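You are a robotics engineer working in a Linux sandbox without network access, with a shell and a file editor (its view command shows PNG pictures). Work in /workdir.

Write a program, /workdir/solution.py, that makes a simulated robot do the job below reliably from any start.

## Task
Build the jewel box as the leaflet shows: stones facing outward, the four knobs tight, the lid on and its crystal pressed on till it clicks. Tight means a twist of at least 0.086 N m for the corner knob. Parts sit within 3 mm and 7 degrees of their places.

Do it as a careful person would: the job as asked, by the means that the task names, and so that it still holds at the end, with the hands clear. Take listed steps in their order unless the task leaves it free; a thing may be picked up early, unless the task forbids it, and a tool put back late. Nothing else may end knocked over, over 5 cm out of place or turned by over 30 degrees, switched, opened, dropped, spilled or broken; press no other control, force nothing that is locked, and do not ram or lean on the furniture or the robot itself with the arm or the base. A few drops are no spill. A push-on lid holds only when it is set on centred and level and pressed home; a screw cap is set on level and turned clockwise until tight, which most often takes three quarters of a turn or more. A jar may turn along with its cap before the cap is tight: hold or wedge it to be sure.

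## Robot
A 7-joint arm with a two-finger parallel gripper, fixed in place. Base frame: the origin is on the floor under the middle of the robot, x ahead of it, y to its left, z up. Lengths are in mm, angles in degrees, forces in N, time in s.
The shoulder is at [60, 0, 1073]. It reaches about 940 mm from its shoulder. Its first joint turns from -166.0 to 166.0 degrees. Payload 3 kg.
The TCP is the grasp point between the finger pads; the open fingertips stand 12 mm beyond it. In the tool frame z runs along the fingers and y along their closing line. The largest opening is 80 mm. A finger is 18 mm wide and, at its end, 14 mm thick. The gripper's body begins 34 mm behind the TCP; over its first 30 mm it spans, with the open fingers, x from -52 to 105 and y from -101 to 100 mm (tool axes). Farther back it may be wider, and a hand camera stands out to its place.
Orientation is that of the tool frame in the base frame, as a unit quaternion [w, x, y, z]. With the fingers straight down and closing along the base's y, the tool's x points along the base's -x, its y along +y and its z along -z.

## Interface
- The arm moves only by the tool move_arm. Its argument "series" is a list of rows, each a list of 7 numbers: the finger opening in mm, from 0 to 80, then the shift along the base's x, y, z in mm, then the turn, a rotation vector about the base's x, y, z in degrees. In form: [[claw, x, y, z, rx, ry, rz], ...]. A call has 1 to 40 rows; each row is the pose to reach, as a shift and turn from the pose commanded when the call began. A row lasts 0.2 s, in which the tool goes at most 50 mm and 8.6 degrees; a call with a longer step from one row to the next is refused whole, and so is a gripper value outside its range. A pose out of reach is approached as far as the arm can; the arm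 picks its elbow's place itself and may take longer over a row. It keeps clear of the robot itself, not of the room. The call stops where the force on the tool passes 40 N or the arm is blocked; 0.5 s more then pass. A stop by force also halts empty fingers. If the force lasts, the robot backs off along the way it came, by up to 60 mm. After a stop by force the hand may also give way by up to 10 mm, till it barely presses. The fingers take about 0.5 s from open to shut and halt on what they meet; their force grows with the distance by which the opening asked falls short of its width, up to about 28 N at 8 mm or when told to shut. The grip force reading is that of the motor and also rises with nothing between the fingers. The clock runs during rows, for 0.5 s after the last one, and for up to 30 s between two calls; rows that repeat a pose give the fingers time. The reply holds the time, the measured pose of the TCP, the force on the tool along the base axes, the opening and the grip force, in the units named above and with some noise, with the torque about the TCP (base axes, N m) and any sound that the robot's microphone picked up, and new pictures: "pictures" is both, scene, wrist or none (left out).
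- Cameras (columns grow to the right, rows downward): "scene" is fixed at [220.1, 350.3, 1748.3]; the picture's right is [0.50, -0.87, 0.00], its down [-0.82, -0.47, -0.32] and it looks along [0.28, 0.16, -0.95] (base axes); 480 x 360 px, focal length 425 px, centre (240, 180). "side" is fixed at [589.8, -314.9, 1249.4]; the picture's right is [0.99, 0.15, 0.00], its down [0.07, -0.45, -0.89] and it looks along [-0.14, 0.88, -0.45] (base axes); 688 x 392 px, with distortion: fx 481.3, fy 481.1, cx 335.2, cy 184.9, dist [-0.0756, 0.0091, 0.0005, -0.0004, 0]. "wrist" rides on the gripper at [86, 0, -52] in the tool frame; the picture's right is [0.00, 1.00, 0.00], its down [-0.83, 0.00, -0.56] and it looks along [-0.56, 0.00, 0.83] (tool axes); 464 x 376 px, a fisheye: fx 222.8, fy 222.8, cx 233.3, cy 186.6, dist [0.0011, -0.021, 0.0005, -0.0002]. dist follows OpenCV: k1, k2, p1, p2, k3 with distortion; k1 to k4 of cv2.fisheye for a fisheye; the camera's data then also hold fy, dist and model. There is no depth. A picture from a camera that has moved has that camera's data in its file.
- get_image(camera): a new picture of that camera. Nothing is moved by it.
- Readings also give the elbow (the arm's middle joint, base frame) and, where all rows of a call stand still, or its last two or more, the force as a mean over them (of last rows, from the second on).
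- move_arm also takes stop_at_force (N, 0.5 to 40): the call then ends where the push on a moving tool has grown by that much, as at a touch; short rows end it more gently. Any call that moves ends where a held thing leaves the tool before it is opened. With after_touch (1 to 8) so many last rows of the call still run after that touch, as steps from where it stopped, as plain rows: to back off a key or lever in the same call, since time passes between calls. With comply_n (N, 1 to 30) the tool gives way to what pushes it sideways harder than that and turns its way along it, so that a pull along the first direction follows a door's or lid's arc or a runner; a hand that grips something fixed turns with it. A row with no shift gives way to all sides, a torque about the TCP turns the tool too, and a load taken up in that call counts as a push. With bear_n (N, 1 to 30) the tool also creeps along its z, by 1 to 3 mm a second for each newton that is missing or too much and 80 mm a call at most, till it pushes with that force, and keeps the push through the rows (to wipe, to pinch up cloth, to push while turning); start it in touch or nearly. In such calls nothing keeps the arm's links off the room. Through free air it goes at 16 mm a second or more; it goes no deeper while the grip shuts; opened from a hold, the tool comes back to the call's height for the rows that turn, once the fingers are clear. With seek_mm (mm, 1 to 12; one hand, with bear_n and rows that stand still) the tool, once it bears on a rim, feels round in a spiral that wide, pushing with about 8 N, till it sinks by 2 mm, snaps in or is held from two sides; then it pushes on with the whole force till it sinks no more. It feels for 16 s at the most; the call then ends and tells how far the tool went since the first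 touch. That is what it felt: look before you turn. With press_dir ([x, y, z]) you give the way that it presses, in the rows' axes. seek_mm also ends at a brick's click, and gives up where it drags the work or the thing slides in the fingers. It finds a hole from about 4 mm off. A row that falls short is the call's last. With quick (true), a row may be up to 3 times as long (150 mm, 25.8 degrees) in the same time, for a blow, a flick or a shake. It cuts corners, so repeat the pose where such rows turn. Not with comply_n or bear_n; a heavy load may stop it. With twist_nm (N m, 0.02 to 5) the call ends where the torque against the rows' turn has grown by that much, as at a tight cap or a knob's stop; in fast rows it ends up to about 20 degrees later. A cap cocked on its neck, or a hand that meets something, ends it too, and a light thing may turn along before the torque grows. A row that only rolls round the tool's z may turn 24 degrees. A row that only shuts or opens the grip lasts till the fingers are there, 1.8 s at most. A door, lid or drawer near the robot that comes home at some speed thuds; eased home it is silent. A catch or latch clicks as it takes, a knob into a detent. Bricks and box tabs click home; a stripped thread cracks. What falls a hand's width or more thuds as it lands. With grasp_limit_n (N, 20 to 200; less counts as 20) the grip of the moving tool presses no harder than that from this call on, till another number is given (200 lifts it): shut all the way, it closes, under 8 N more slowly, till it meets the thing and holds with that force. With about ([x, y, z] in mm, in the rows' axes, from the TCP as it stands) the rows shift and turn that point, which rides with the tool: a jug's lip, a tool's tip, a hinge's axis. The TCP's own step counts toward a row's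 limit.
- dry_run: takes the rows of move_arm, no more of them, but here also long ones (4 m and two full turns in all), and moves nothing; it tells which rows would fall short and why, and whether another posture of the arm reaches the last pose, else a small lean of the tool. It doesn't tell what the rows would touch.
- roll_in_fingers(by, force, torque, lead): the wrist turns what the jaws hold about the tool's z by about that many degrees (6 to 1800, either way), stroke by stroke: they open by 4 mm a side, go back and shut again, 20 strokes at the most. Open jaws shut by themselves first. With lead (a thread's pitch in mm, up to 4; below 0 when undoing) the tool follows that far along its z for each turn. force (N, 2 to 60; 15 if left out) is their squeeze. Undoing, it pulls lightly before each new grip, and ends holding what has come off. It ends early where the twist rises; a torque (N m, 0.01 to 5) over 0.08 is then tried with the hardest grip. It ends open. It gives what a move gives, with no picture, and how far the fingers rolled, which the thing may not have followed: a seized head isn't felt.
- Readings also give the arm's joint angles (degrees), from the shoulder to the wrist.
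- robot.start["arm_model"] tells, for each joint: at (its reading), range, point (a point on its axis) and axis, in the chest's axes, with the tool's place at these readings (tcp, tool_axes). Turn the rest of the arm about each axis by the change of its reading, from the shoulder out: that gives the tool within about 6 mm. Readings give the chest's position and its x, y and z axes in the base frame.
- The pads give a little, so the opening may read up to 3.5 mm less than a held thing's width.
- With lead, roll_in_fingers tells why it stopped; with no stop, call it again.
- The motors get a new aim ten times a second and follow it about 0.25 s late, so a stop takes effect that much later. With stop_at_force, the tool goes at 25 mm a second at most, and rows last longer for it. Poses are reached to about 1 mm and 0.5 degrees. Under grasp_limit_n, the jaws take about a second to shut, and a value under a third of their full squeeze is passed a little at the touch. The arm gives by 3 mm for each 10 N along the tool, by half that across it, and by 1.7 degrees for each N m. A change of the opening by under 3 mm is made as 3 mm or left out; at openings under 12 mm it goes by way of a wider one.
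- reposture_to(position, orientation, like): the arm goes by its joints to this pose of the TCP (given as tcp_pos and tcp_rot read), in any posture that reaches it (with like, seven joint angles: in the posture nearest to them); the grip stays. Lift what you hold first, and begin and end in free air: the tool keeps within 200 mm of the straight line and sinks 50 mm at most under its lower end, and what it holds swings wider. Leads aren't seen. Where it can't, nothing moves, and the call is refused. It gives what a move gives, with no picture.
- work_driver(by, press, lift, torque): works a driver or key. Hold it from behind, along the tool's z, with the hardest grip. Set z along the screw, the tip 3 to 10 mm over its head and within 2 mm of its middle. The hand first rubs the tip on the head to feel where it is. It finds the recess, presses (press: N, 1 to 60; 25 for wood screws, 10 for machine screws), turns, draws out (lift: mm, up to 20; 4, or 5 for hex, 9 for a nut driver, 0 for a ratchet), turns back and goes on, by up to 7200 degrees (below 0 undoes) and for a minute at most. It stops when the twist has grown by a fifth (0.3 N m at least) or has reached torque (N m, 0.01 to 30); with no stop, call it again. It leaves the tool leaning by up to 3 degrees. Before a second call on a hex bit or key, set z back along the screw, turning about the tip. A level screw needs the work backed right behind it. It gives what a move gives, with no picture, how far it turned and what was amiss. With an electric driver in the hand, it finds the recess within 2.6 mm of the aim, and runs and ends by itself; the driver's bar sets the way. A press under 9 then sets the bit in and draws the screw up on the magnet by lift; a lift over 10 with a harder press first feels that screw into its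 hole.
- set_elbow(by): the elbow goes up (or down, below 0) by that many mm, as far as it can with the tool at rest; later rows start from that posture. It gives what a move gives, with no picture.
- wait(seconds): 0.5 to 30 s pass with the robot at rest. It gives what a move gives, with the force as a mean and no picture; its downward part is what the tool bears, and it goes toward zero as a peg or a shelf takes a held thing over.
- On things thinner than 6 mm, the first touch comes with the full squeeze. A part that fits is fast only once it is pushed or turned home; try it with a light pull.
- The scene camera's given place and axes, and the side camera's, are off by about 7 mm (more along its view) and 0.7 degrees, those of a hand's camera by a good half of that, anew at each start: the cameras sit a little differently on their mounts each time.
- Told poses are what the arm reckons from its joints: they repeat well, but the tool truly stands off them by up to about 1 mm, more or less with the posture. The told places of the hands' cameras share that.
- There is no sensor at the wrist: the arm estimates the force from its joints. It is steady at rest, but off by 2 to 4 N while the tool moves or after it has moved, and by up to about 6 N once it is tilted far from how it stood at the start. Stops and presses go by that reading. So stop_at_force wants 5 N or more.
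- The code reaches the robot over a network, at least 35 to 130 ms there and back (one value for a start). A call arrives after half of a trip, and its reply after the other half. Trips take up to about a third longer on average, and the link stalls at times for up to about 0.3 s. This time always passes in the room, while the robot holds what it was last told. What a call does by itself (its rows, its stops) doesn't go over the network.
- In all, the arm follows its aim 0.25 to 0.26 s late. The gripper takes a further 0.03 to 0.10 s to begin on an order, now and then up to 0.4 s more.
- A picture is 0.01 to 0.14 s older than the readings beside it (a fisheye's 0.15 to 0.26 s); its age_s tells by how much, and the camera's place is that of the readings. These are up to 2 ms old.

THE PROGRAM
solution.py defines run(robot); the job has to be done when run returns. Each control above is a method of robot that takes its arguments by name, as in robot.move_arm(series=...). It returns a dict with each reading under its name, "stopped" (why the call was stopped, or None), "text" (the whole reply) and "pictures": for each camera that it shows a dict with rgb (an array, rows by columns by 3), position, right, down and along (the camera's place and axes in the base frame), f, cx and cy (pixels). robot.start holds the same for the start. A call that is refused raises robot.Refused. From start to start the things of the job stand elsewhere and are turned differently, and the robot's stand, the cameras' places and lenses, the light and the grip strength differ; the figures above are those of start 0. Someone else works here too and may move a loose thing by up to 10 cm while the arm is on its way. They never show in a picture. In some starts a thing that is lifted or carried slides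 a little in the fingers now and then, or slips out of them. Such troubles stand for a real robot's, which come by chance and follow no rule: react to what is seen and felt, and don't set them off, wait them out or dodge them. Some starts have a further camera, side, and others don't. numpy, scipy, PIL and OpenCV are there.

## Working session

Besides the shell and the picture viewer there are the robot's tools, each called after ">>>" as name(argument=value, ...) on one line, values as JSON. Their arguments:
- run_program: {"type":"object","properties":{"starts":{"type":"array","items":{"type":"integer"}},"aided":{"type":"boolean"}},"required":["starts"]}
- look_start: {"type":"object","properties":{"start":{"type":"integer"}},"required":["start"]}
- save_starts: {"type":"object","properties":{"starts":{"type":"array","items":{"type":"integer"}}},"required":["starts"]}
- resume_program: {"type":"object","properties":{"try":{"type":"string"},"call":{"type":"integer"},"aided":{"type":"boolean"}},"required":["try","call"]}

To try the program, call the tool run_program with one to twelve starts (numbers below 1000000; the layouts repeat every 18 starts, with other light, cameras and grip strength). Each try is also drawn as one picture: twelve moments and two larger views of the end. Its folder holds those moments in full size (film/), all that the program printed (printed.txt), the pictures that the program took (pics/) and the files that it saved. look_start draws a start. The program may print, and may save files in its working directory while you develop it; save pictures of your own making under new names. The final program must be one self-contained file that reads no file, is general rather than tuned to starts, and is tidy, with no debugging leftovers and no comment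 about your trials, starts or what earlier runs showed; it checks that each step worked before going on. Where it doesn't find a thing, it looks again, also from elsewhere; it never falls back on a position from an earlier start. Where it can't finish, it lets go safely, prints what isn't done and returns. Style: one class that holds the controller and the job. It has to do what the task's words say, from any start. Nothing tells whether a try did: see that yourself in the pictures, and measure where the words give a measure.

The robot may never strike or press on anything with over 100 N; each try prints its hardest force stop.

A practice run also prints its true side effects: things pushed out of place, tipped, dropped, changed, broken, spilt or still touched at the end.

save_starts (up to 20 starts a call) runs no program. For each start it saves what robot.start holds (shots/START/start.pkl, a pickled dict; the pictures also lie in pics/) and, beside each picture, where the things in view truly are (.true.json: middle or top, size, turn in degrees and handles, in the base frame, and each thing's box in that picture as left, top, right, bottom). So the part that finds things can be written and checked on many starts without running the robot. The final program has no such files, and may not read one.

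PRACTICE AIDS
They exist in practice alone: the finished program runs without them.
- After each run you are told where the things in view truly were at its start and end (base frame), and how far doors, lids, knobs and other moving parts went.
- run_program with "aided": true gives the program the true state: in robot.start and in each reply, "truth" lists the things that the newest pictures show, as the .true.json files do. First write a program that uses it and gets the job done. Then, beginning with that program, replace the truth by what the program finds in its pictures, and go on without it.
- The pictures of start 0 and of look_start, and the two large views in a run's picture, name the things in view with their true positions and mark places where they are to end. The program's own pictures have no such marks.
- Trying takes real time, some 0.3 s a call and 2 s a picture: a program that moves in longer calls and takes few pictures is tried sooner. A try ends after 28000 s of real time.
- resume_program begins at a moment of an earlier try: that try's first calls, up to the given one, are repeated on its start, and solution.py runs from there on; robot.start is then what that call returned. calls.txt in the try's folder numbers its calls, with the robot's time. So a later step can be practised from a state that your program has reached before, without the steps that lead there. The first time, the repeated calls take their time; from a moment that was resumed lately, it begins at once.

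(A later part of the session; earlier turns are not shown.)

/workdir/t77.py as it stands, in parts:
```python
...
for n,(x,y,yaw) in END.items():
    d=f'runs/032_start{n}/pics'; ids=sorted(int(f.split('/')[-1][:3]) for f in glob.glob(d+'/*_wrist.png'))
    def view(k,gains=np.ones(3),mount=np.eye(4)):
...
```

>>> run_program(starts=[14402,16200,16202,16203,16205,16207,16209,16211,16213,16214,16217], aided=false)

```text
start 14402: the program ran to its end; ended at 2061 s after 524 calls; force stops 0; side effects: none; picture: runs/036_start14402/film.png
truly, at the start (base frame, mm): marble base middle [321.0, 473.0, 791.0], turned -44.0 degrees; corner post middle [468.0, 114.0, 776.0], turned -144.0 degrees; corner post middle [439.0, 316.0, 776.0], turned -111.0 degrees; corner post middle [473.0, 405.0, 776.0], turned -141.0 degrees; corner post middle [460.0, 165.0, 776.0], turned 49.0 degrees; long panel middle [84.0, 465.0, 776.0], turned -44.0 degrees; short panel middle [50.0, 624.0, 776.0], turned -44.0 degrees; long panel middle [147.0, 530.0, 776.0], turned -44.0 degrees; short panel middle [112.0, 688.0, 776.0], turned -44.0 degrees; long divider middle [209.0, 595.0, 770.0], turned -44.0 degrees; short divider middle [-13.0, 559.0, 770.0], turned -44.0 degrees; jewel box lid middle [212.0, 324.0, 762.0], turned 46.0 degrees; top frame middle [528.0, 272.0, 763.0], turned -44.0 degrees; corner knob middle [255.0, 208.0, 749.0], turned -42.0 degrees; corner knob middle [472.0, 462.0, 749.0], turned 150.0 degrees; corner knob middle [319.0, 151.0, 749.0], turned -40.0 degrees
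truly, at the end (base frame, mm): marble base middle [320.0, 477.0, 791.0], turned -43.0 degrees; corner post middle [333.0, 409.0, 793.0], turned 47.0 degrees; corner post middle [308.0, 545.0, 793.0], turned -133.0 degrees; corner post middle [389.0, 469.0, 793.0], turned 137.0 degrees; corner post middle [251.0, 485.0, 793.0], turned -43.0 degrees; long panel middle [347.0, 507.0, 793.0], turned 137.0 degrees; short panel middle [280.0, 515.0, 793.0], turned -133.0 degrees; long panel middle [292.0, 446.0, 793.0], turned -43.0 degrees; short panel middle [361.0, 438.0, 793.0], turned 47.0 degrees; long divider middle [320.0, 477.0, 787.0], turned -43.0 degrees; short divider middle [320.0, 477.0, 787.0], turned -133.0 degrees; jewel box lid middle [320.0, 478.0, 836.0], turned -43.0 degrees; top frame middle [320.0, 477.0, 824.0], turned -43.0 degrees; corner knob middle [307.0, 545.0, 837.0], turned -176.0 degrees; corner knob middle [333.0, 409.0, 837.0], turned -121.0 degrees; corner knob middle [251.0, 485.0, 837.0], turned 137.0 degrees
The jewel box is built.

start 16200: the program ran to its end; ended at 2021 s after 514 calls; force stops 0; side effects: none; picture: runs/036_start16200/film.png
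truly, at the start (base frame, mm): marble base middle [531.0, 544.0, 791.0], turned -145.0 degrees; corner post middle [613.0, 471.0, 776.0], turned 47.0 degrees; corner post middle [562.0, 353.0, 776.0], turned 106.0 degrees; corner post middle [476.0, 423.0, 776.0], turned -133.0 degrees; corner post middle [742.0, 240.0, 750.0], turned 171.0 degrees; long panel middle [282.0, 572.0, 776.0], turned -44.0 degrees; short panel middle [248.0, 731.0, 776.0], turned -44.0 degrees; long panel middle [345.0, 637.0, 776.0], turned -44.0 degrees; short panel middle [311.0, 796.0, 776.0], turned -44.0 degrees; long divider middle [408.0, 701.0, 770.0], turned -44.0 degrees; short divider middle [186.0, 667.0, 770.0], turned -44.0 degrees; jewel box lid middle [373.0, 446.0, 762.0], turned -64.0 degrees; top frame middle [726.0, 378.0, 763.0], turned -44.0 degrees; corner knob middle [634.0, 318.0, 758.0], turned 12.0 degrees; corner knob middle [677.0, 291.0, 758.0], turned -36.0 degrees; corner knob middle [462.0, 290.0, 750.0], turned 106.0 degrees
truly, at the end (base frame, mm): marble base middle [532.0, 542.0, 791.0], turned -144.0 degrees; corner post middle [553.0, 608.0, 793.0], turned -145.0 degrees; corner post middle [510.0, 476.0, 793.0], turned 35.0 degrees; corner post middle [463.0, 543.0, 793.0], turned -54.0 degrees; corner post middle [601.0, 541.0, 793.0], turned 126.0 degrees; long panel middle [508.0, 576.0, 793.0], turned -145.0 degrees; short panel middle [487.0, 510.0, 793.0], turned -55.0 degrees; long panel middle [555.0, 509.0, 793.0], turned 35.0 degrees; short panel middle [577.0, 574.0, 793.0], turned 126.0 degrees; long divider middle [532.0, 542.0, 787.0], turned -145.0 degrees; short divider middle [532.0, 542.0, 787.0], turned -55.0 degrees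; jewel box lid middle [532.0, 542.0, 836.0], turned 35.0 degrees; top frame middle [531.0, 542.0, 824.0], turned -145.0 degrees; corner knob middle [553.0, 608.0, 837.0], turned 44.0 degrees; corner knob middle [462.0, 543.0, 837.0], turned -55.0 degrees; corner knob middle [601.0, 541.0, 837.0], turned 144.0 degrees
Setback: the arm stopped on its way: out of reach.
Setback: the arm stopped on its way: out of reach.
The jewel box is built.

start 16202: the program ran to its end; ended at 2035 s after 517 calls; force stops 0; side effects: none; picture: runs/036_start16202/film.png
truly, at the start (base frame, mm): marble base middle [321.0, 473.0, 791.0], turned -44.0 degrees; corner post middle [468.0, 114.0, 776.0], turned -144.0 degrees; corner post middle [439.0, 316.0, 776.0], turned -111.0 degrees; corner post middle [473.0, 405.0, 776.0], turned -141.0 degrees; corner post middle [460.0, 165.0, 776.0], turned 49.0 degrees; long panel middle [84.0, 465.0, 776.0], turned -44.0 degrees; short panel middle [50.0, 624.0, 776.0], turned -44.0 degrees; long panel middle [147.0, 530.0, 776.0], turned -44.0 degrees; short panel middle [112.0, 688.0, 776.0], turned -44.0 degrees; long divider middle [209.0, 595.0, 770.0], turned -44.0 degrees; short divider middle [-13.0, 559.0, 770.0], turned -44.0 degrees; jewel box lid middle [212.0, 324.0, 762.0], turned 46.0 degrees; top frame middle [528.0, 272.0, 763.0], turned -44.0 degrees; corner knob middle [255.0, 208.0, 749.0], turned -42.0 degrees; corner knob middle [472.0, 462.0, 749.0], turned 150.0 degrees; corner knob middle [319.0, 151.0, 749.0], turned -40.0 degrees
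truly, at the end (base frame, mm): marble base middle [322.0, 467.0, 791.0], turned -46.0 degrees; corner post middle [332.0, 398.0, 793.0], turned 44.0 degrees; corner post middle [313.0, 536.0, 793.0], turned -136.0 degrees; corner post middle [391.0, 455.0, 793.0], turned 133.0 degrees; corner post middle [255.0, 479.0, 793.0], turned -46.0 degrees; long panel middle [352.0, 496.0, 793.0], turned 134.0 degrees; short panel middle [284.0, 507.0, 793.0], turned -136.0 degrees; long panel middle [293.0, 439.0, 793.0], turned -46.0 degrees; short panel middle [361.0, 427.0, 793.0], turned 44.0 degrees; long divider middle [322.0, 468.0, 787.0], turned -46.0 degrees; short divider middle [323.0, 468.0, 787.0], turned -136.0 degrees; jewel box lid middle [323.0, 467.0, 836.0], turned -46.0 degrees; top frame middle [323.0, 466.0, 824.0], turned -46.0 degrees; corner knob middle [332.0, 398.0, 837.0], turned -84.0 degrees; corner knob middle [313.0, 536.0, 837.0], turned -124.0 degrees; corner knob middle [254.0, 479.0, 837.0], turned 51.0 degrees
Setback: the place is out of reach.
The jewel box is built.

start 16203: the program ran to its end; ended at 1739 s after 404 calls; force stops 0; side effects: none; picture: runs/036_start16203/film.png
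truly, at the start (base frame, mm): marble base middle [496.0, 458.0, 791.0], turned -44.0 degrees; corner post middle [656.0, 170.0, 776.0], turned 41.0 degrees; corner post middle [618.0, 501.0, 768.0], turned 18.0 degrees; corner post middle [598.0, 252.0, 776.0], turned 53.0 degrees; corner post middle [326.0, 399.0, 776.0], turned 37.0 degrees; long panel middle [259.0, 450.0, 776.0], turned -44.0 degrees; short panel middle [224.0, 608.0, 776.0], turned -44.0 degrees; long panel middle [321.0, 515.0, 776.0], turned -44.0 degrees; short panel middle [286.0, 673.0, 776.0], turned -44.0 degrees; long divider middle [384.0, 580.0, 770.0], turned -44.0 degrees; short divider middle [161.0, 543.0, 770.0], turned -44.0 degrees; jewel box lid middle [388.0, 293.0, 762.0], turned 96.0 degrees; top frame middle [703.0, 259.0, 763.0], turned -44.0 degrees; corner knob middle [565.0, 511.0, 750.0], turned 135.0 degrees; corner knob middle [646.0, 131.0, 758.0], turned -38.0 degrees; corner knob middle [535.0, 245.0, 758.0], turned 151.0 degrees
truly, at the end (base frame, mm): marble base middle [496.0, 457.0, 791.0], turned -45.0 degrees; corner post middle [507.0, 388.0, 793.0], turned 46.0 degrees; corner post middle [565.0, 446.0, 793.0], turned 135.0 degrees; corner post middle [428.0, 467.0, 793.0], turned -45.0 degrees; corner post middle [486.0, 525.0, 793.0], turned -135.0 degrees; long panel middle [526.0, 485.0, 793.0], turned 135.0 degrees; short panel middle [458.0, 496.0, 793.0], turned -136.0 degrees; long panel middle [468.0, 428.0, 793.0], turned -45.0 degrees; short panel middle [536.0, 417.0, 793.0], turned 44.0 degrees; long divider middle [497.0, 456.0, 787.0], turned -45.0 degrees; short divider middle [497.0, 457.0, 787.0], turned -136.0 degrees; jewel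 box lid middle [497.0, 457.0, 836.0], turned 135.0 degrees; top frame middle [497.0, 456.0, 824.0], turned -45.0 degrees; corner knob middle [507.0, 388.0, 837.0], turned 136.0 degrees; corner knob middle [428.0, 467.0, 837.0], turned -87.0 degrees; corner knob middle [565.0, 446.0, 837.0], turned -178.0 degrees
The jewel box is built.

start 16205: the program ran to its end; ended at 1630 s after 501 calls; force stops 0; side effects: none; picture: runs/036_start16205/film.png
truly, at the start (base frame, mm): marble base middle [335.0, 464.0, 791.0], turned -48.0 degrees; corner post middle [340.0, 90.0, 750.0], turned -61.0 degrees; corner post middle [284.0, 279.0, 776.0], turned 28.0 degrees; corner post middle [180.0, 321.0, 776.0], turned -15.0 degrees; corner post middle [358.0, 198.0, 776.0], turned -85.0 degrees; long panel middle [99.0, 472.0, 776.0], turned -48.0 degrees; short panel middle [74.0, 632.0, 776.0], turned -48.0 degrees; long panel middle [165.0, 532.0, 776.0], turned -48.0 degrees; short panel middle [141.0, 693.0, 776.0], turned -48.0 degrees; long divider middle [232.0, 593.0, 770.0], turned -48.0 degrees; short divider middle [8.0, 571.0, 770.0], turned -48.0 degrees; jewel box lid middle [225.0, 363.0, 762.0], turned -48.0 degrees; top frame middle [529.0, 251.0, 763.0], turned -48.0 degrees; corner knob middle [479.0, 179.0, 758.0], turned -89.0 degrees; corner knob middle [432.0, 484.0, 750.0], turned 115.0 degrees; corner knob middle [366.0, 128.0, 758.0], turned -132.0 degrees
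truly, at the end (base frame, mm): marble base middle [335.0, 464.0, 791.0], turned -48.0 degrees; corner post middle [228.0, -36.0, 56.0], turned -1.0 degrees; corner post middle [403.0, 450.0, 793.0], turned 132.0 degrees; corner post middle [328.0, 533.0, 793.0], turned -137.0 degrees; corner post middle [267.0, 478.0, 793.0], turned -48.0 degrees; long panel middle [99.0, 472.0, 776.0], turned -48.0 degrees; short panel middle [74.0, 632.0, 776.0], turned -48.0 degrees; long panel middle [165.0, 532.0, 776.0], turned -48.0 degrees; short panel middle [141.0, 693.0, 776.0], turned -48.0 degrees; long divider middle [232.0, 593.0, 770.0], turned -48.0 degrees; short divider middle [8.0, 571.0, 770.0], turned -48.0 degrees; jewel box lid middle [225.0, 363.0, 762.0], turned -48.0 degrees; top frame middle [529.0, 251.0, 763.0], turned -48.0 degrees; corner knob middle [479.0, 179.0, 758.0], turned -89.0 degrees; corner knob middle [473.0, 124.0, 758.0], turned 85.0 degrees; corner knob middle [366.0, 128.0, 758.0], turned -132.0 degrees
Setback: the post slipped out of the fingers.
Setback: no post is to be found.
Setback: no post is to be found.
Setback: no post is to be found.
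Setback: no post is to be found.
Setback: no post is to be found.
Setback: no post is to be found.
Setback: no post is to be found.
Setback: no post is to be found.
Setback: no post is to be found.
Setback: no post is to be found.
Setback: the post is no longer where it was seen.
Setback: no post is to be found.
Setback: no post is to be found.
Not done: post, long panel, long panel, short panel, short panel, long divider, short divider, frame, knob, knob, knob, knob, lid, crystal.

start 16207: the program ran to its end; ended at 1924 s after 455 calls; force stops 0; side effects: none; picture: runs/036_start16207/film.png
truly, at the start (base frame, mm): marble base middle [378.0, 626.0, 791.0], turned -45.0 degrees; corner post middle [516.0, 560.0, 776.0], turned -153.0 degrees; corner post middle [603.0, 261.0, 768.0], turned -87.0 degrees; corner post middle [191.0, 644.0, 776.0], turned 125.0 degrees; corner post middle [667.0, 505.0, 750.0], turned 85.0 degrees; long panel middle [141.0, 622.0, 776.0], turned -45.0 degrees; short panel middle [109.0, 781.0, 776.0], turned -45.0 degrees; long panel middle [205.0, 686.0, 776.0], turned -45.0 degrees; short panel middle [173.0, 845.0, 776.0], turned -45.0 degrees; long divider middle [269.0, 750.0, 770.0], turned -45.0 degrees; short divider middle [46.0, 718.0, 770.0], turned -45.0 degrees; jewel box lid middle [99.0, 585.0, 760.0], turned -46.0 degrees; top frame middle [582.0, 422.0, 763.0], turned -45.0 degrees; corner knob middle [507.0, 278.0, 758.0], turned 86.0 degrees; corner knob middle [431.0, 235.0, 750.0], turned -20.0 degrees; corner knob middle [285.0, 674.0, 758.0], turned -156.0 degrees
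truly, at the end (base frame, mm): marble base middle [377.0, 624.0, 791.0], turned -45.0 degrees; corner post middle [445.0, 613.0, 793.0], turned 135.0 degrees; corner post middle [388.0, 556.0, 793.0], turned 45.0 degrees; corner post middle [366.0, 693.0, 793.0], turned -135.0 degrees; corner post middle [309.0, 634.0, 793.0], turned -45.0 degrees; long panel middle [405.0, 653.0, 793.0], turned 135.0 degrees; short panel middle [337.0, 664.0, 793.0], turned -134.0 degrees; long panel middle [349.0, 595.0, 793.0], turned -45.0 degrees; short panel middle [416.0, 585.0, 793.0], turned 45.0 degrees; long divider middle [377.0, 625.0, 787.0], turned -45.0 degrees; short divider middle [377.0, 624.0, 787.0], turned -135.0 degrees; jewel box lid middle [377.0, 623.0, 836.0], turned 135.0 degrees; top frame middle [377.0, 623.0, 824.0], turned -45.0 degrees; corner knob middle [308.0, 634.0, 837.0], turned 29.0 degrees; corner knob middle [388.0, 555.0, 837.0], turned -121.0 degrees; corner knob middle [446.0, 613.0, 837.0], turned 121.0 degrees
The jewel box is built.

start 16209: the program ran to its end; ended at 1877 s after 455 calls; force stops 0; side effects: none; picture: runs/036_start16209/film.png
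truly, at the start (base frame, mm): marble base middle [511.0, 449.0, 791.0], turned 70.0 degrees; corner post middle [476.0, 287.0, 776.0], turned -150.0 degrees; corner post middle [654.0, 68.0, 750.0], turned 43.0 degrees; corner post middle [302.0, 580.0, 776.0], turned -3.0 degrees; corner post middle [516.0, 211.0, 776.0], turned -167.0 degrees; long panel middle [247.0, 460.0, 776.0], turned -45.0 degrees; short panel middle [216.0, 620.0, 776.0], turned -45.0 degrees; long panel middle [311.0, 524.0, 776.0], turned -45.0 degrees; short panel middle [280.0, 683.0, 776.0], turned -45.0 degrees; long divider middle [375.0, 587.0, 770.0], turned -45.0 degrees; short divider middle [152.0, 556.0, 770.0], turned -45.0 degrees; jewel box lid middle [349.0, 347.0, 762.0], turned -108.0 degrees; top frame middle [686.0, 258.0, 763.0], turned -45.0 degrees; corner knob middle [385.0, 223.0, 749.0], turned -71.0 degrees; corner knob middle [653.0, 167.0, 758.0], turned -35.0 degrees; corner knob middle [544.0, 133.0, 758.0], turned -55.0 degrees
truly, at the end (base frame, mm): marble base middle [506.0, 445.0, 791.0], turned 68.0 degrees; corner post middle [488.0, 512.0, 793.0], turned -111.0 degrees; corner post middle [564.0, 482.0, 793.0], turned 158.0 degrees; corner post middle [522.0, 378.0, 793.0], turned 69.0 degrees; corner post middle [447.0, 408.0, 793.0], turned -22.0 degrees; long panel middle [468.0, 461.0, 793.0], turned -112.0 degrees; short panel middle [485.0, 393.0, 793.0], turned -22.0 degrees; long panel middle [543.0, 430.0, 793.0], turned 68.0 degrees; short panel middle [526.0, 497.0, 793.0], turned 158.0 degrees; long divider middle [506.0, 445.0, 787.0], turned -112.0 degrees; short divider middle [506.0, 445.0, 787.0], turned -22.0 degrees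; jewel box lid middle [506.0, 446.0, 836.0], turned -112.0 degrees; top frame middle [506.0, 446.0, 824.0], turned -112.0 degrees; corner knob middle [565.0, 482.0, 837.0], turned 26.0 degrees; corner knob middle [447.0, 409.0, 837.0], turned 23.0 degrees; corner knob middle [523.0, 378.0, 837.0], turned 44.0 degrees
Setback: there is no way to take the crystal.
The jewel box is built.

start 16211: the program ran to its end; ended at 1762 s after 421 calls; force stops 0; side effects: none; picture: runs/036_start16211/film.png
truly, at the start (base frame, mm): marble base middle [368.0, 435.0, 791.0], turned -43.0 degrees; corner post middle [511.0, 100.0, 776.0], turned -63.0 degrees; corner post middle [477.0, 184.0, 776.0], turned 105.0 degrees; corner post middle [313.0, 581.0, 776.0], turned 163.0 degrees; corner post middle [434.0, 89.0, 776.0], turned 144.0 degrees; long panel middle [132.0, 424.0, 776.0], turned -43.0 degrees; short panel middle [95.0, 582.0, 776.0], turned -43.0 degrees; long panel middle [193.0, 490.0, 776.0], turned -43.0 degrees; short panel middle [156.0, 647.0, 776.0], turned -43.0 degrees; long divider middle [255.0, 555.0, 770.0], turned -43.0 degrees; short divider middle [33.0, 516.0, 770.0], turned -43.0 degrees; jewel box lid middle [174.0, 313.0, 761.0], turned 50.0 degrees; top frame middle [579.0, 239.0, 763.0], turned -43.0 degrees; corner knob middle [367.0, 239.0, 758.0], turned -88.0 degrees; corner knob middle [240.0, 283.0, 758.0], turned -4.0 degrees; corner knob middle [567.0, 122.0, 758.0], turned -89.0 degrees
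truly, at the end (base frame, mm): marble base middle [369.0, 427.0, 791.0], turned -40.0 degrees; corner post middle [386.0, 359.0, 793.0], turned 50.0 degrees; corner post middle [353.0, 494.0, 793.0], turned -130.0 degrees; corner post middle [438.0, 422.0, 793.0], turned 139.0 degrees; corner post middle [300.0, 431.0, 793.0], turned -40.0 degrees; long panel middle [396.0, 458.0, 793.0], turned 140.0 degrees; short panel middle [327.0, 462.0, 793.0], turned -130.0 degrees; long panel middle [343.0, 396.0, 793.0], turned -40.0 degrees; short panel middle [412.0, 390.0, 793.0], turned 50.0 degrees; long divider middle [370.0, 426.0, 787.0], turned -40.0 degrees; short divider middle [369.0, 427.0, 787.0], turned -130.0 degrees; jewel box lid middle [369.0, 427.0, 836.0], turned -40.0 degrees; top frame middle [369.0, 426.0, 824.0], turned -40.0 degrees; corner knob middle [439.0, 422.0, 837.0], turned -82.0 degrees; corner knob middle [353.0, 494.0, 837.0], turned 121.0 degrees; corner knob middle [386.0, 359.0, 837.0], turned 34.0 degrees
The jewel box is built.

start 16213: the program ran to its end; ended at 1904 s after 473 calls; force stops 0; side effects: none; picture: runs/036_start16213/film.png
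truly, at the start (base frame, mm): marble base middle [307.0, 555.0, 791.0], turned -45.0 degrees; corner post middle [153.0, 526.0, 776.0], turned 125.0 degrees; corner post middle [403.0, 608.0, 750.0], turned 89.0 degrees; corner post middle [276.0, 712.0, 768.0], turned -18.0 degrees; corner post middle [278.0, 402.0, 776.0], turned -53.0 degrees; long panel middle [71.0, 552.0, 776.0], turned -45.0 degrees; short panel middle [39.0, 711.0, 776.0], turned -45.0 degrees; long panel middle [134.0, 615.0, 776.0], turned -45.0 degrees; short panel middle [102.0, 774.0, 776.0], turned -45.0 degrees; long divider middle [198.0, 679.0, 770.0], turned -45.0 degrees; short divider middle [-25.0, 647.0, 770.0], turned -45.0 degrees; jewel box lid middle [382.0, 204.0, 762.0], turned 40.0 degrees; top frame middle [511.0, 352.0, 763.0], turned -45.0 degrees; corner knob middle [131.0, 477.0, 758.0], turned -146.0 degrees; corner knob middle [201.0, 617.0, 758.0], turned -91.0 degrees; corner knob middle [286.0, 258.0, 750.0], turned -116.0 degrees
truly, at the end (base frame, mm): marble base middle [304.0, 554.0, 791.0], turned -45.0 degrees; corner post middle [294.0, 623.0, 793.0], turned -135.0 degrees; corner post middle [314.0, 485.0, 793.0], turned 44.0 degrees; corner post middle [236.0, 565.0, 793.0], turned -45.0 degrees; corner post middle [373.0, 543.0, 793.0], turned 135.0 degrees; long panel middle [333.0, 583.0, 793.0], turned 135.0 degrees; short panel middle [265.0, 593.0, 793.0], turned -135.0 degrees; long panel middle [276.0, 525.0, 793.0], turned -45.0 degrees; short panel middle [343.0, 514.0, 793.0], turned 45.0 degrees; long divider middle [304.0, 554.0, 787.0], turned -45.0 degrees; short divider middle [305.0, 554.0, 787.0], turned -135.0 degrees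; jewel box lid middle [305.0, 555.0, 836.0], turned -45.0 degrees; top frame middle [304.0, 555.0, 824.0], turned -45.0 degrees; corner knob middle [236.0, 565.0, 837.0], turned -111.0 degrees; corner knob middle [373.0, 543.0, 837.0], turned 66.0 degrees; corner knob middle [294.0, 622.0, 837.0], turned -28.0 degrees
The jewel box is built.

start 16214: the program ran to its end; ended at 1752 s after 431 calls; force stops 0; side effects: none; picture: runs/036_start16214/film.png
truly, at the start (base frame, mm): marble base middle [340.0, 572.0, 791.0], turned 140.0 degrees; corner post middle [293.0, 458.0, 776.0], turned 26.0 degrees; corner post middle [257.0, 258.0, 750.0], turned 151.0 degrees; corner post middle [443.0, 384.0, 776.0], turned -32.0 degrees; corner post middle [463.0, 481.0, 776.0], turned -139.0 degrees; long panel middle [97.0, 548.0, 776.0], turned -45.0 degrees; short panel middle [66.0, 707.0, 776.0], turned -45.0 degrees; long panel middle [161.0, 611.0, 776.0], turned -45.0 degrees; short panel middle [130.0, 771.0, 776.0], turned -45.0 degrees; long divider middle [225.0, 675.0, 770.0], turned -45.0 degrees; short divider middle [2.0, 644.0, 770.0], turned -45.0 degrees; jewel box lid middle [227.0, 400.0, 762.0], turned -80.0 degrees; top frame middle [537.0, 346.0, 763.0], turned -45.0 degrees; corner knob middle [370.0, 366.0, 758.0], turned 62.0 degrees; corner knob middle [140.0, 549.0, 758.0], turned 48.0 degrees; corner knob middle [457.0, 207.0, 758.0], turned 45.0 degrees
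truly, at the end (base frame, mm): marble base middle [344.0, 569.0, 791.0], turned 135.0 degrees; corner post middle [412.0, 558.0, 793.0], turned 135.0 degrees; corner post middle [354.0, 500.0, 793.0], turned 44.0 degrees; corner post middle [275.0, 580.0, 793.0], turned -45.0 degrees; corner post middle [333.0, 638.0, 793.0], turned -135.0 degrees; long panel middle [372.0, 598.0, 793.0], turned 135.0 degrees; short panel middle [304.0, 608.0, 793.0], turned -135.0 degrees; long panel middle [314.0, 540.0, 793.0], turned -45.0 degrees; short panel middle [382.0, 529.0, 793.0], turned 45.0 degrees; long divider middle [343.0, 569.0, 787.0], turned -45.0 degrees; short divider middle [343.0, 569.0, 787.0], turned -135.0 degrees; jewel box lid middle [343.0, 569.0, 836.0], turned 135.0 degrees; top frame middle [343.0, 569.0, 824.0], turned -45.0 degrees; corner knob middle [333.0, 638.0, 837.0], turned 62.0 degrees; corner knob middle [412.0, 558.0, 837.0], turned 43.0 degrees; corner knob middle [354.0, 501.0, 837.0], turned 80.0 degrees
The jewel box is built.

start 16217: the program ran to its end; ended at 1886 s after 470 calls; force stops 0; side effects: none; picture: runs/036_start16217/film.png
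truly, at the start (base frame, mm): marble base middle [343.0, 520.0, 791.0], turned -45.0 degrees; corner post middle [518.0, 473.0, 768.0], turned 176.0 degrees; corner post middle [83.0, 491.0, 776.0], turned -121.0 degrees; corner post middle [485.0, 430.0, 776.0], turned 14.0 degrees; corner post middle [283.0, 646.0, 776.0], turned 140.0 degrees; long panel middle [106.0, 516.0, 776.0], turned -45.0 degrees; short panel middle [74.0, 675.0, 776.0], turned -45.0 degrees; long panel middle [170.0, 580.0, 776.0], turned -45.0 degrees; short panel middle [138.0, 739.0, 776.0], turned -45.0 degrees; long divider middle [233.0, 643.0, 770.0], turned -45.0 degrees; short divider middle [11.0, 612.0, 770.0], turned -45.0 degrees; jewel box lid middle [174.0, 371.0, 761.0], turned 162.0 degrees; top frame middle [547.0, 316.0, 763.0], turned -45.0 degrees; corner knob middle [299.0, 401.0, 758.0], turned 117.0 degrees; corner knob middle [500.0, 522.0, 751.0], turned 62.0 degrees; corner knob middle [483.0, 265.0, 758.0], turned -96.0 degrees
truly, at the end (base frame, mm): marble base middle [347.0, 520.0, 791.0], turned -47.0 degrees; corner post middle [279.0, 532.0, 793.0], turned -47.0 degrees; corner post middle [356.0, 451.0, 793.0], turned 44.0 degrees; corner post middle [338.0, 589.0, 793.0], turned -137.0 degrees; corner post middle [415.0, 507.0, 793.0], turned 133.0 degrees; long panel middle [376.0, 548.0, 793.0], turned 133.0 degrees; short panel middle [309.0, 560.0, 793.0], turned -136.0 degrees; long panel middle [317.0, 492.0, 793.0], turned -47.0 degrees; short panel middle [385.0, 479.0, 793.0], turned 44.0 degrees; long divider middle [347.0, 519.0, 787.0], turned -47.0 degrees; short divider middle [347.0, 520.0, 787.0], turned -137.0 degrees; jewel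 box lid middle [347.0, 520.0, 836.0], turned 133.0 degrees; top frame middle [347.0, 519.0, 824.0], turned -47.0 degrees; corner knob middle [415.0, 507.0, 837.0], turned -121.0 degrees; corner knob middle [338.0, 588.0, 837.0], turned 60.0 degrees; corner knob middle [279.0, 532.0, 837.0], turned 163.0 degrees
Setback: the post slipped out of the fingers.
The jewel box is built.
```

```bash
cd /workdir && cmp solution.py final_036.py && echo same && cat > t82.py <<'EOF'
from dev import *
E={
14402:"320 477 -43|333 409 47;308 545 -133;389 469 137;251 485 -43|347 507 137;292 446 -43|280 515 -133;361 438 47|320 477 -43|320 477 -133|320 478 -43|320 477 -43|307 545;333 409;251 485",
16200:"532 542 -144|553 608 -145;510 476 35;463 543 -54;601 541 126|508 576 -145;555 509 35|487 510 -55;577 574 126|532 542 -145|532 542 -55|532 542 35|531 542 -145|553 608;462 543;601 541",
16202:"322 467 -46|332 398 44;313 536 -136;391 455 133;255 479 -46|352 496 134;293 439 -46|284 507 -136;361 427 44|322 468 -46|323 468 -136|323 467 -46|323 466 -46|332 398;313 536;254 479",
16203:"496 457 -45|507 388 46;565 446 135;428 467 -45;486 525 -135|526 485 135;468 428 -45|458 496 -136;536 417 44|497 456 -45|497 457 -136|497 457 135|497 456 -45|507 388;428 467;565 446",
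16207:"377 624 -45|445 613 135;388 556 45;366 693 -135;309 634 -45|405 653 135;349 595 -45|337 664 -134;416 585 45|377 625 -45|377 624 -135|377 623 135|377 623 -45|308 634;388 555;446 613",
16209:"506 445 68|488 512 -111;564 482 158;522 378 69;447 408 -22|468 461 -112;543 430 68|485 393 -22;526 497 158|506 445 -112|506 445 -22|506 446 -112|506 446 -112|565 482;447 409;523 378",
16211:"369 427 -40|386 359 50;353 494 -130;438 422 139;300 431 -40|396 458 140;343 396 -40|327 462 -130;412 390 50|370 426 -40|369 427 -130|369 427 -40|369 426 -40|439 422;353 494;386 359",
16213:"304 554 -45|294 623 -135;314 485 44;236 565 -45;373 543 135|333 583 135;276 525 -45|265 593 -135;343 514 45|304 554 -45|305 554 -135|305 555 -45|304 555 -45|236 565;373 543;294 622",
16214:"344 569 135|412 558 135;354 500 44;275 580 -45;333 638 -135|372 598 135;314 540 -45|304 608 -135;382 529 45|343 569 -45|343 569 -135|343 569 135|343 569 -45|333 638;412 558;354 501",
16217:"347 520 -47|279 532 -47;356 451 44;338 589 -137;415 507 133|376 548 133;317 492 -47|309 560 -136;385 479 44|347 519 -47|347 520 -137|347 520 133|347 519 -47|415 507;338 588;279 532"}
exec(open('t76.py').read().split('"}\n')[1])
EOF
timeout 100 python t82.py
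sed -e "s/^END=.*/END={16200:(532,542,-144),16202:(322,467,-46),16203:(496,457,-45),16207:(377,624,-45),16209:(506,445,68),16211:(369,427,-40),16213:(304,554,-45),16214:(344,569,135),16217:(347,520,-47),14402:(320,477,-43)}/" -e "s/032_start/036_start/" t77.py > t83.py && timeout 200 python t83.py
```

```text
same
14402 worst offset 1.0 mm, worst turn 0 deg
16200 worst offset 1.1 mm, worst turn 1 deg
16202 worst offset 1.4 mm, worst turn 1 deg
16203 worst offset 1.7 mm, worst turn 1 deg
16207 worst offset 1.0 mm, worst turn 1 deg
16209 worst offset 1.1 mm, worst turn 1 deg
16211 worst offset 1.4 mm, worst turn 1 deg
16213 worst offset 1.4 mm, worst turn 1 deg
16214 worst offset 1.6 mm, worst turn 1 deg
16217 worst offset 1.2 mm, worst turn 1 deg
16200  k xy0.8 z+1.4 (0.73)  k xy0.7 z+2.1 (0.66)  k xy1.2 z+1.6 (0.72)  k xy1.2 z+1.1 (0.81)  c xy0.6 z+0.5 (0.91)
16202  k xy0.6 z+0.9 (0.70)  k xy0.7 z+1.2 (0.53)  k xy0.6 z+1.4 (0.77)  k xy0.3 z+1.5 (0.77)  c xy0.7 z+0.0 (0.90)
16203  k xy2.2 z+0.9 (0.61)  k xy2.1 z+1.3 (0.79)  k xy1.3 z+1.4 (0.79)  k xy1.4 z+1.6 (0.74)  c xy1.8 z+0.4 (0.86)
16207  k xy0.5 z+0.5 (0.61)  k xy0.7 z+0.8 (0.50)  k xy0.7 z+1.4 (0.75)  k xy0.2 z+1.7 (0.76)  c xy0.9 z+0.9 (0.91)
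16209  k xy0.6 z+1.1 (0.72)  k xy0.5 z-0.1 (0.76)  k xy0.8 z+0.6 (0.70)  k xy0.6 z+0.9 (0.74)  c xy0.8 z+0.6 (0.90)
16211  k xy0.8 z+1.0 (0.61)  k xy0.8 z+1.0 (0.76)  k xy0.8 z+1.0 (0.81)  k xy0.8 z+1.6 (0.76)  c xy0.4 z+0.5 (0.83)
16213  k xy1.2 z+1.0 (0.61)  k xy0.8 z+1.2 (0.68)  k xy0.3 z+1.1 (0.81)  k xy0.6 z+1.4 (0.80)  c xy1.3 z+0.6 (0.84)
16214  k xy0.6 z+1.7 (0.76)  k xy0.5 z+1.7 (0.80)  k xy1.1 z+1.6 (0.60)  k xy1.1 z-0.5 (0.56)  c xy0.4 z+0.7 (0.87)
16217  k xy0.4 z+1.2 (0.64)  k xy0.5 z+1.0 (0.62)  k xy1.0 z+1.3 (0.79)  k xy0.7 z+1.1 (0.74)  c xy1.0 z+0.3 (0.87)
14402  k xy0.4 z+1.2 (0.65)  k xy1.4 z-0.8 (0.43)  k xy0.8 z+1.0 (0.77)  k xy0.2 z+1.5 (0.72)  c xy1.1 z+0.6 (0.89)
```

View /workdir/runs/036_start16205/film.png

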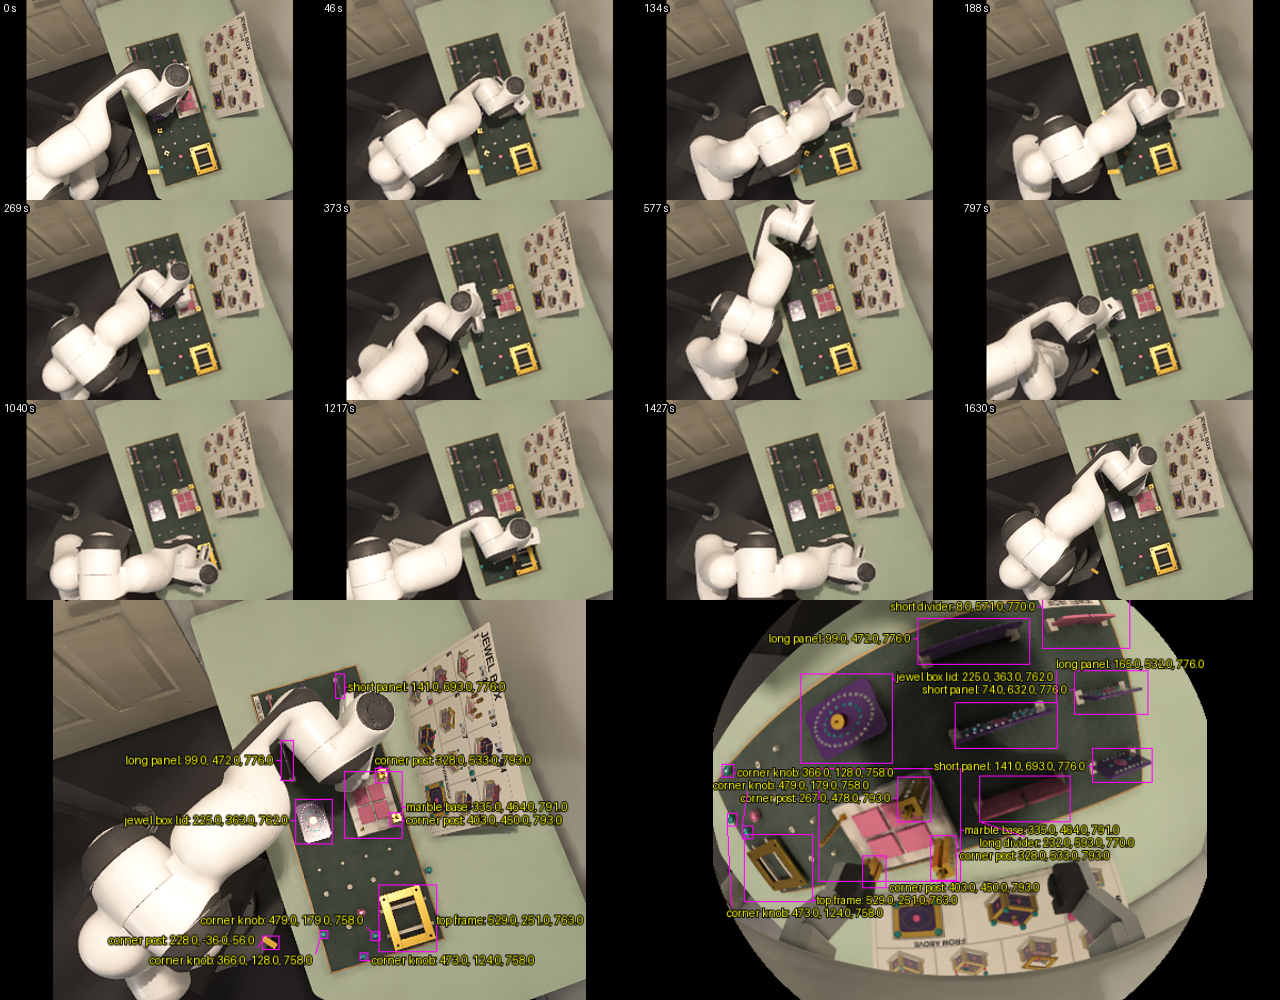

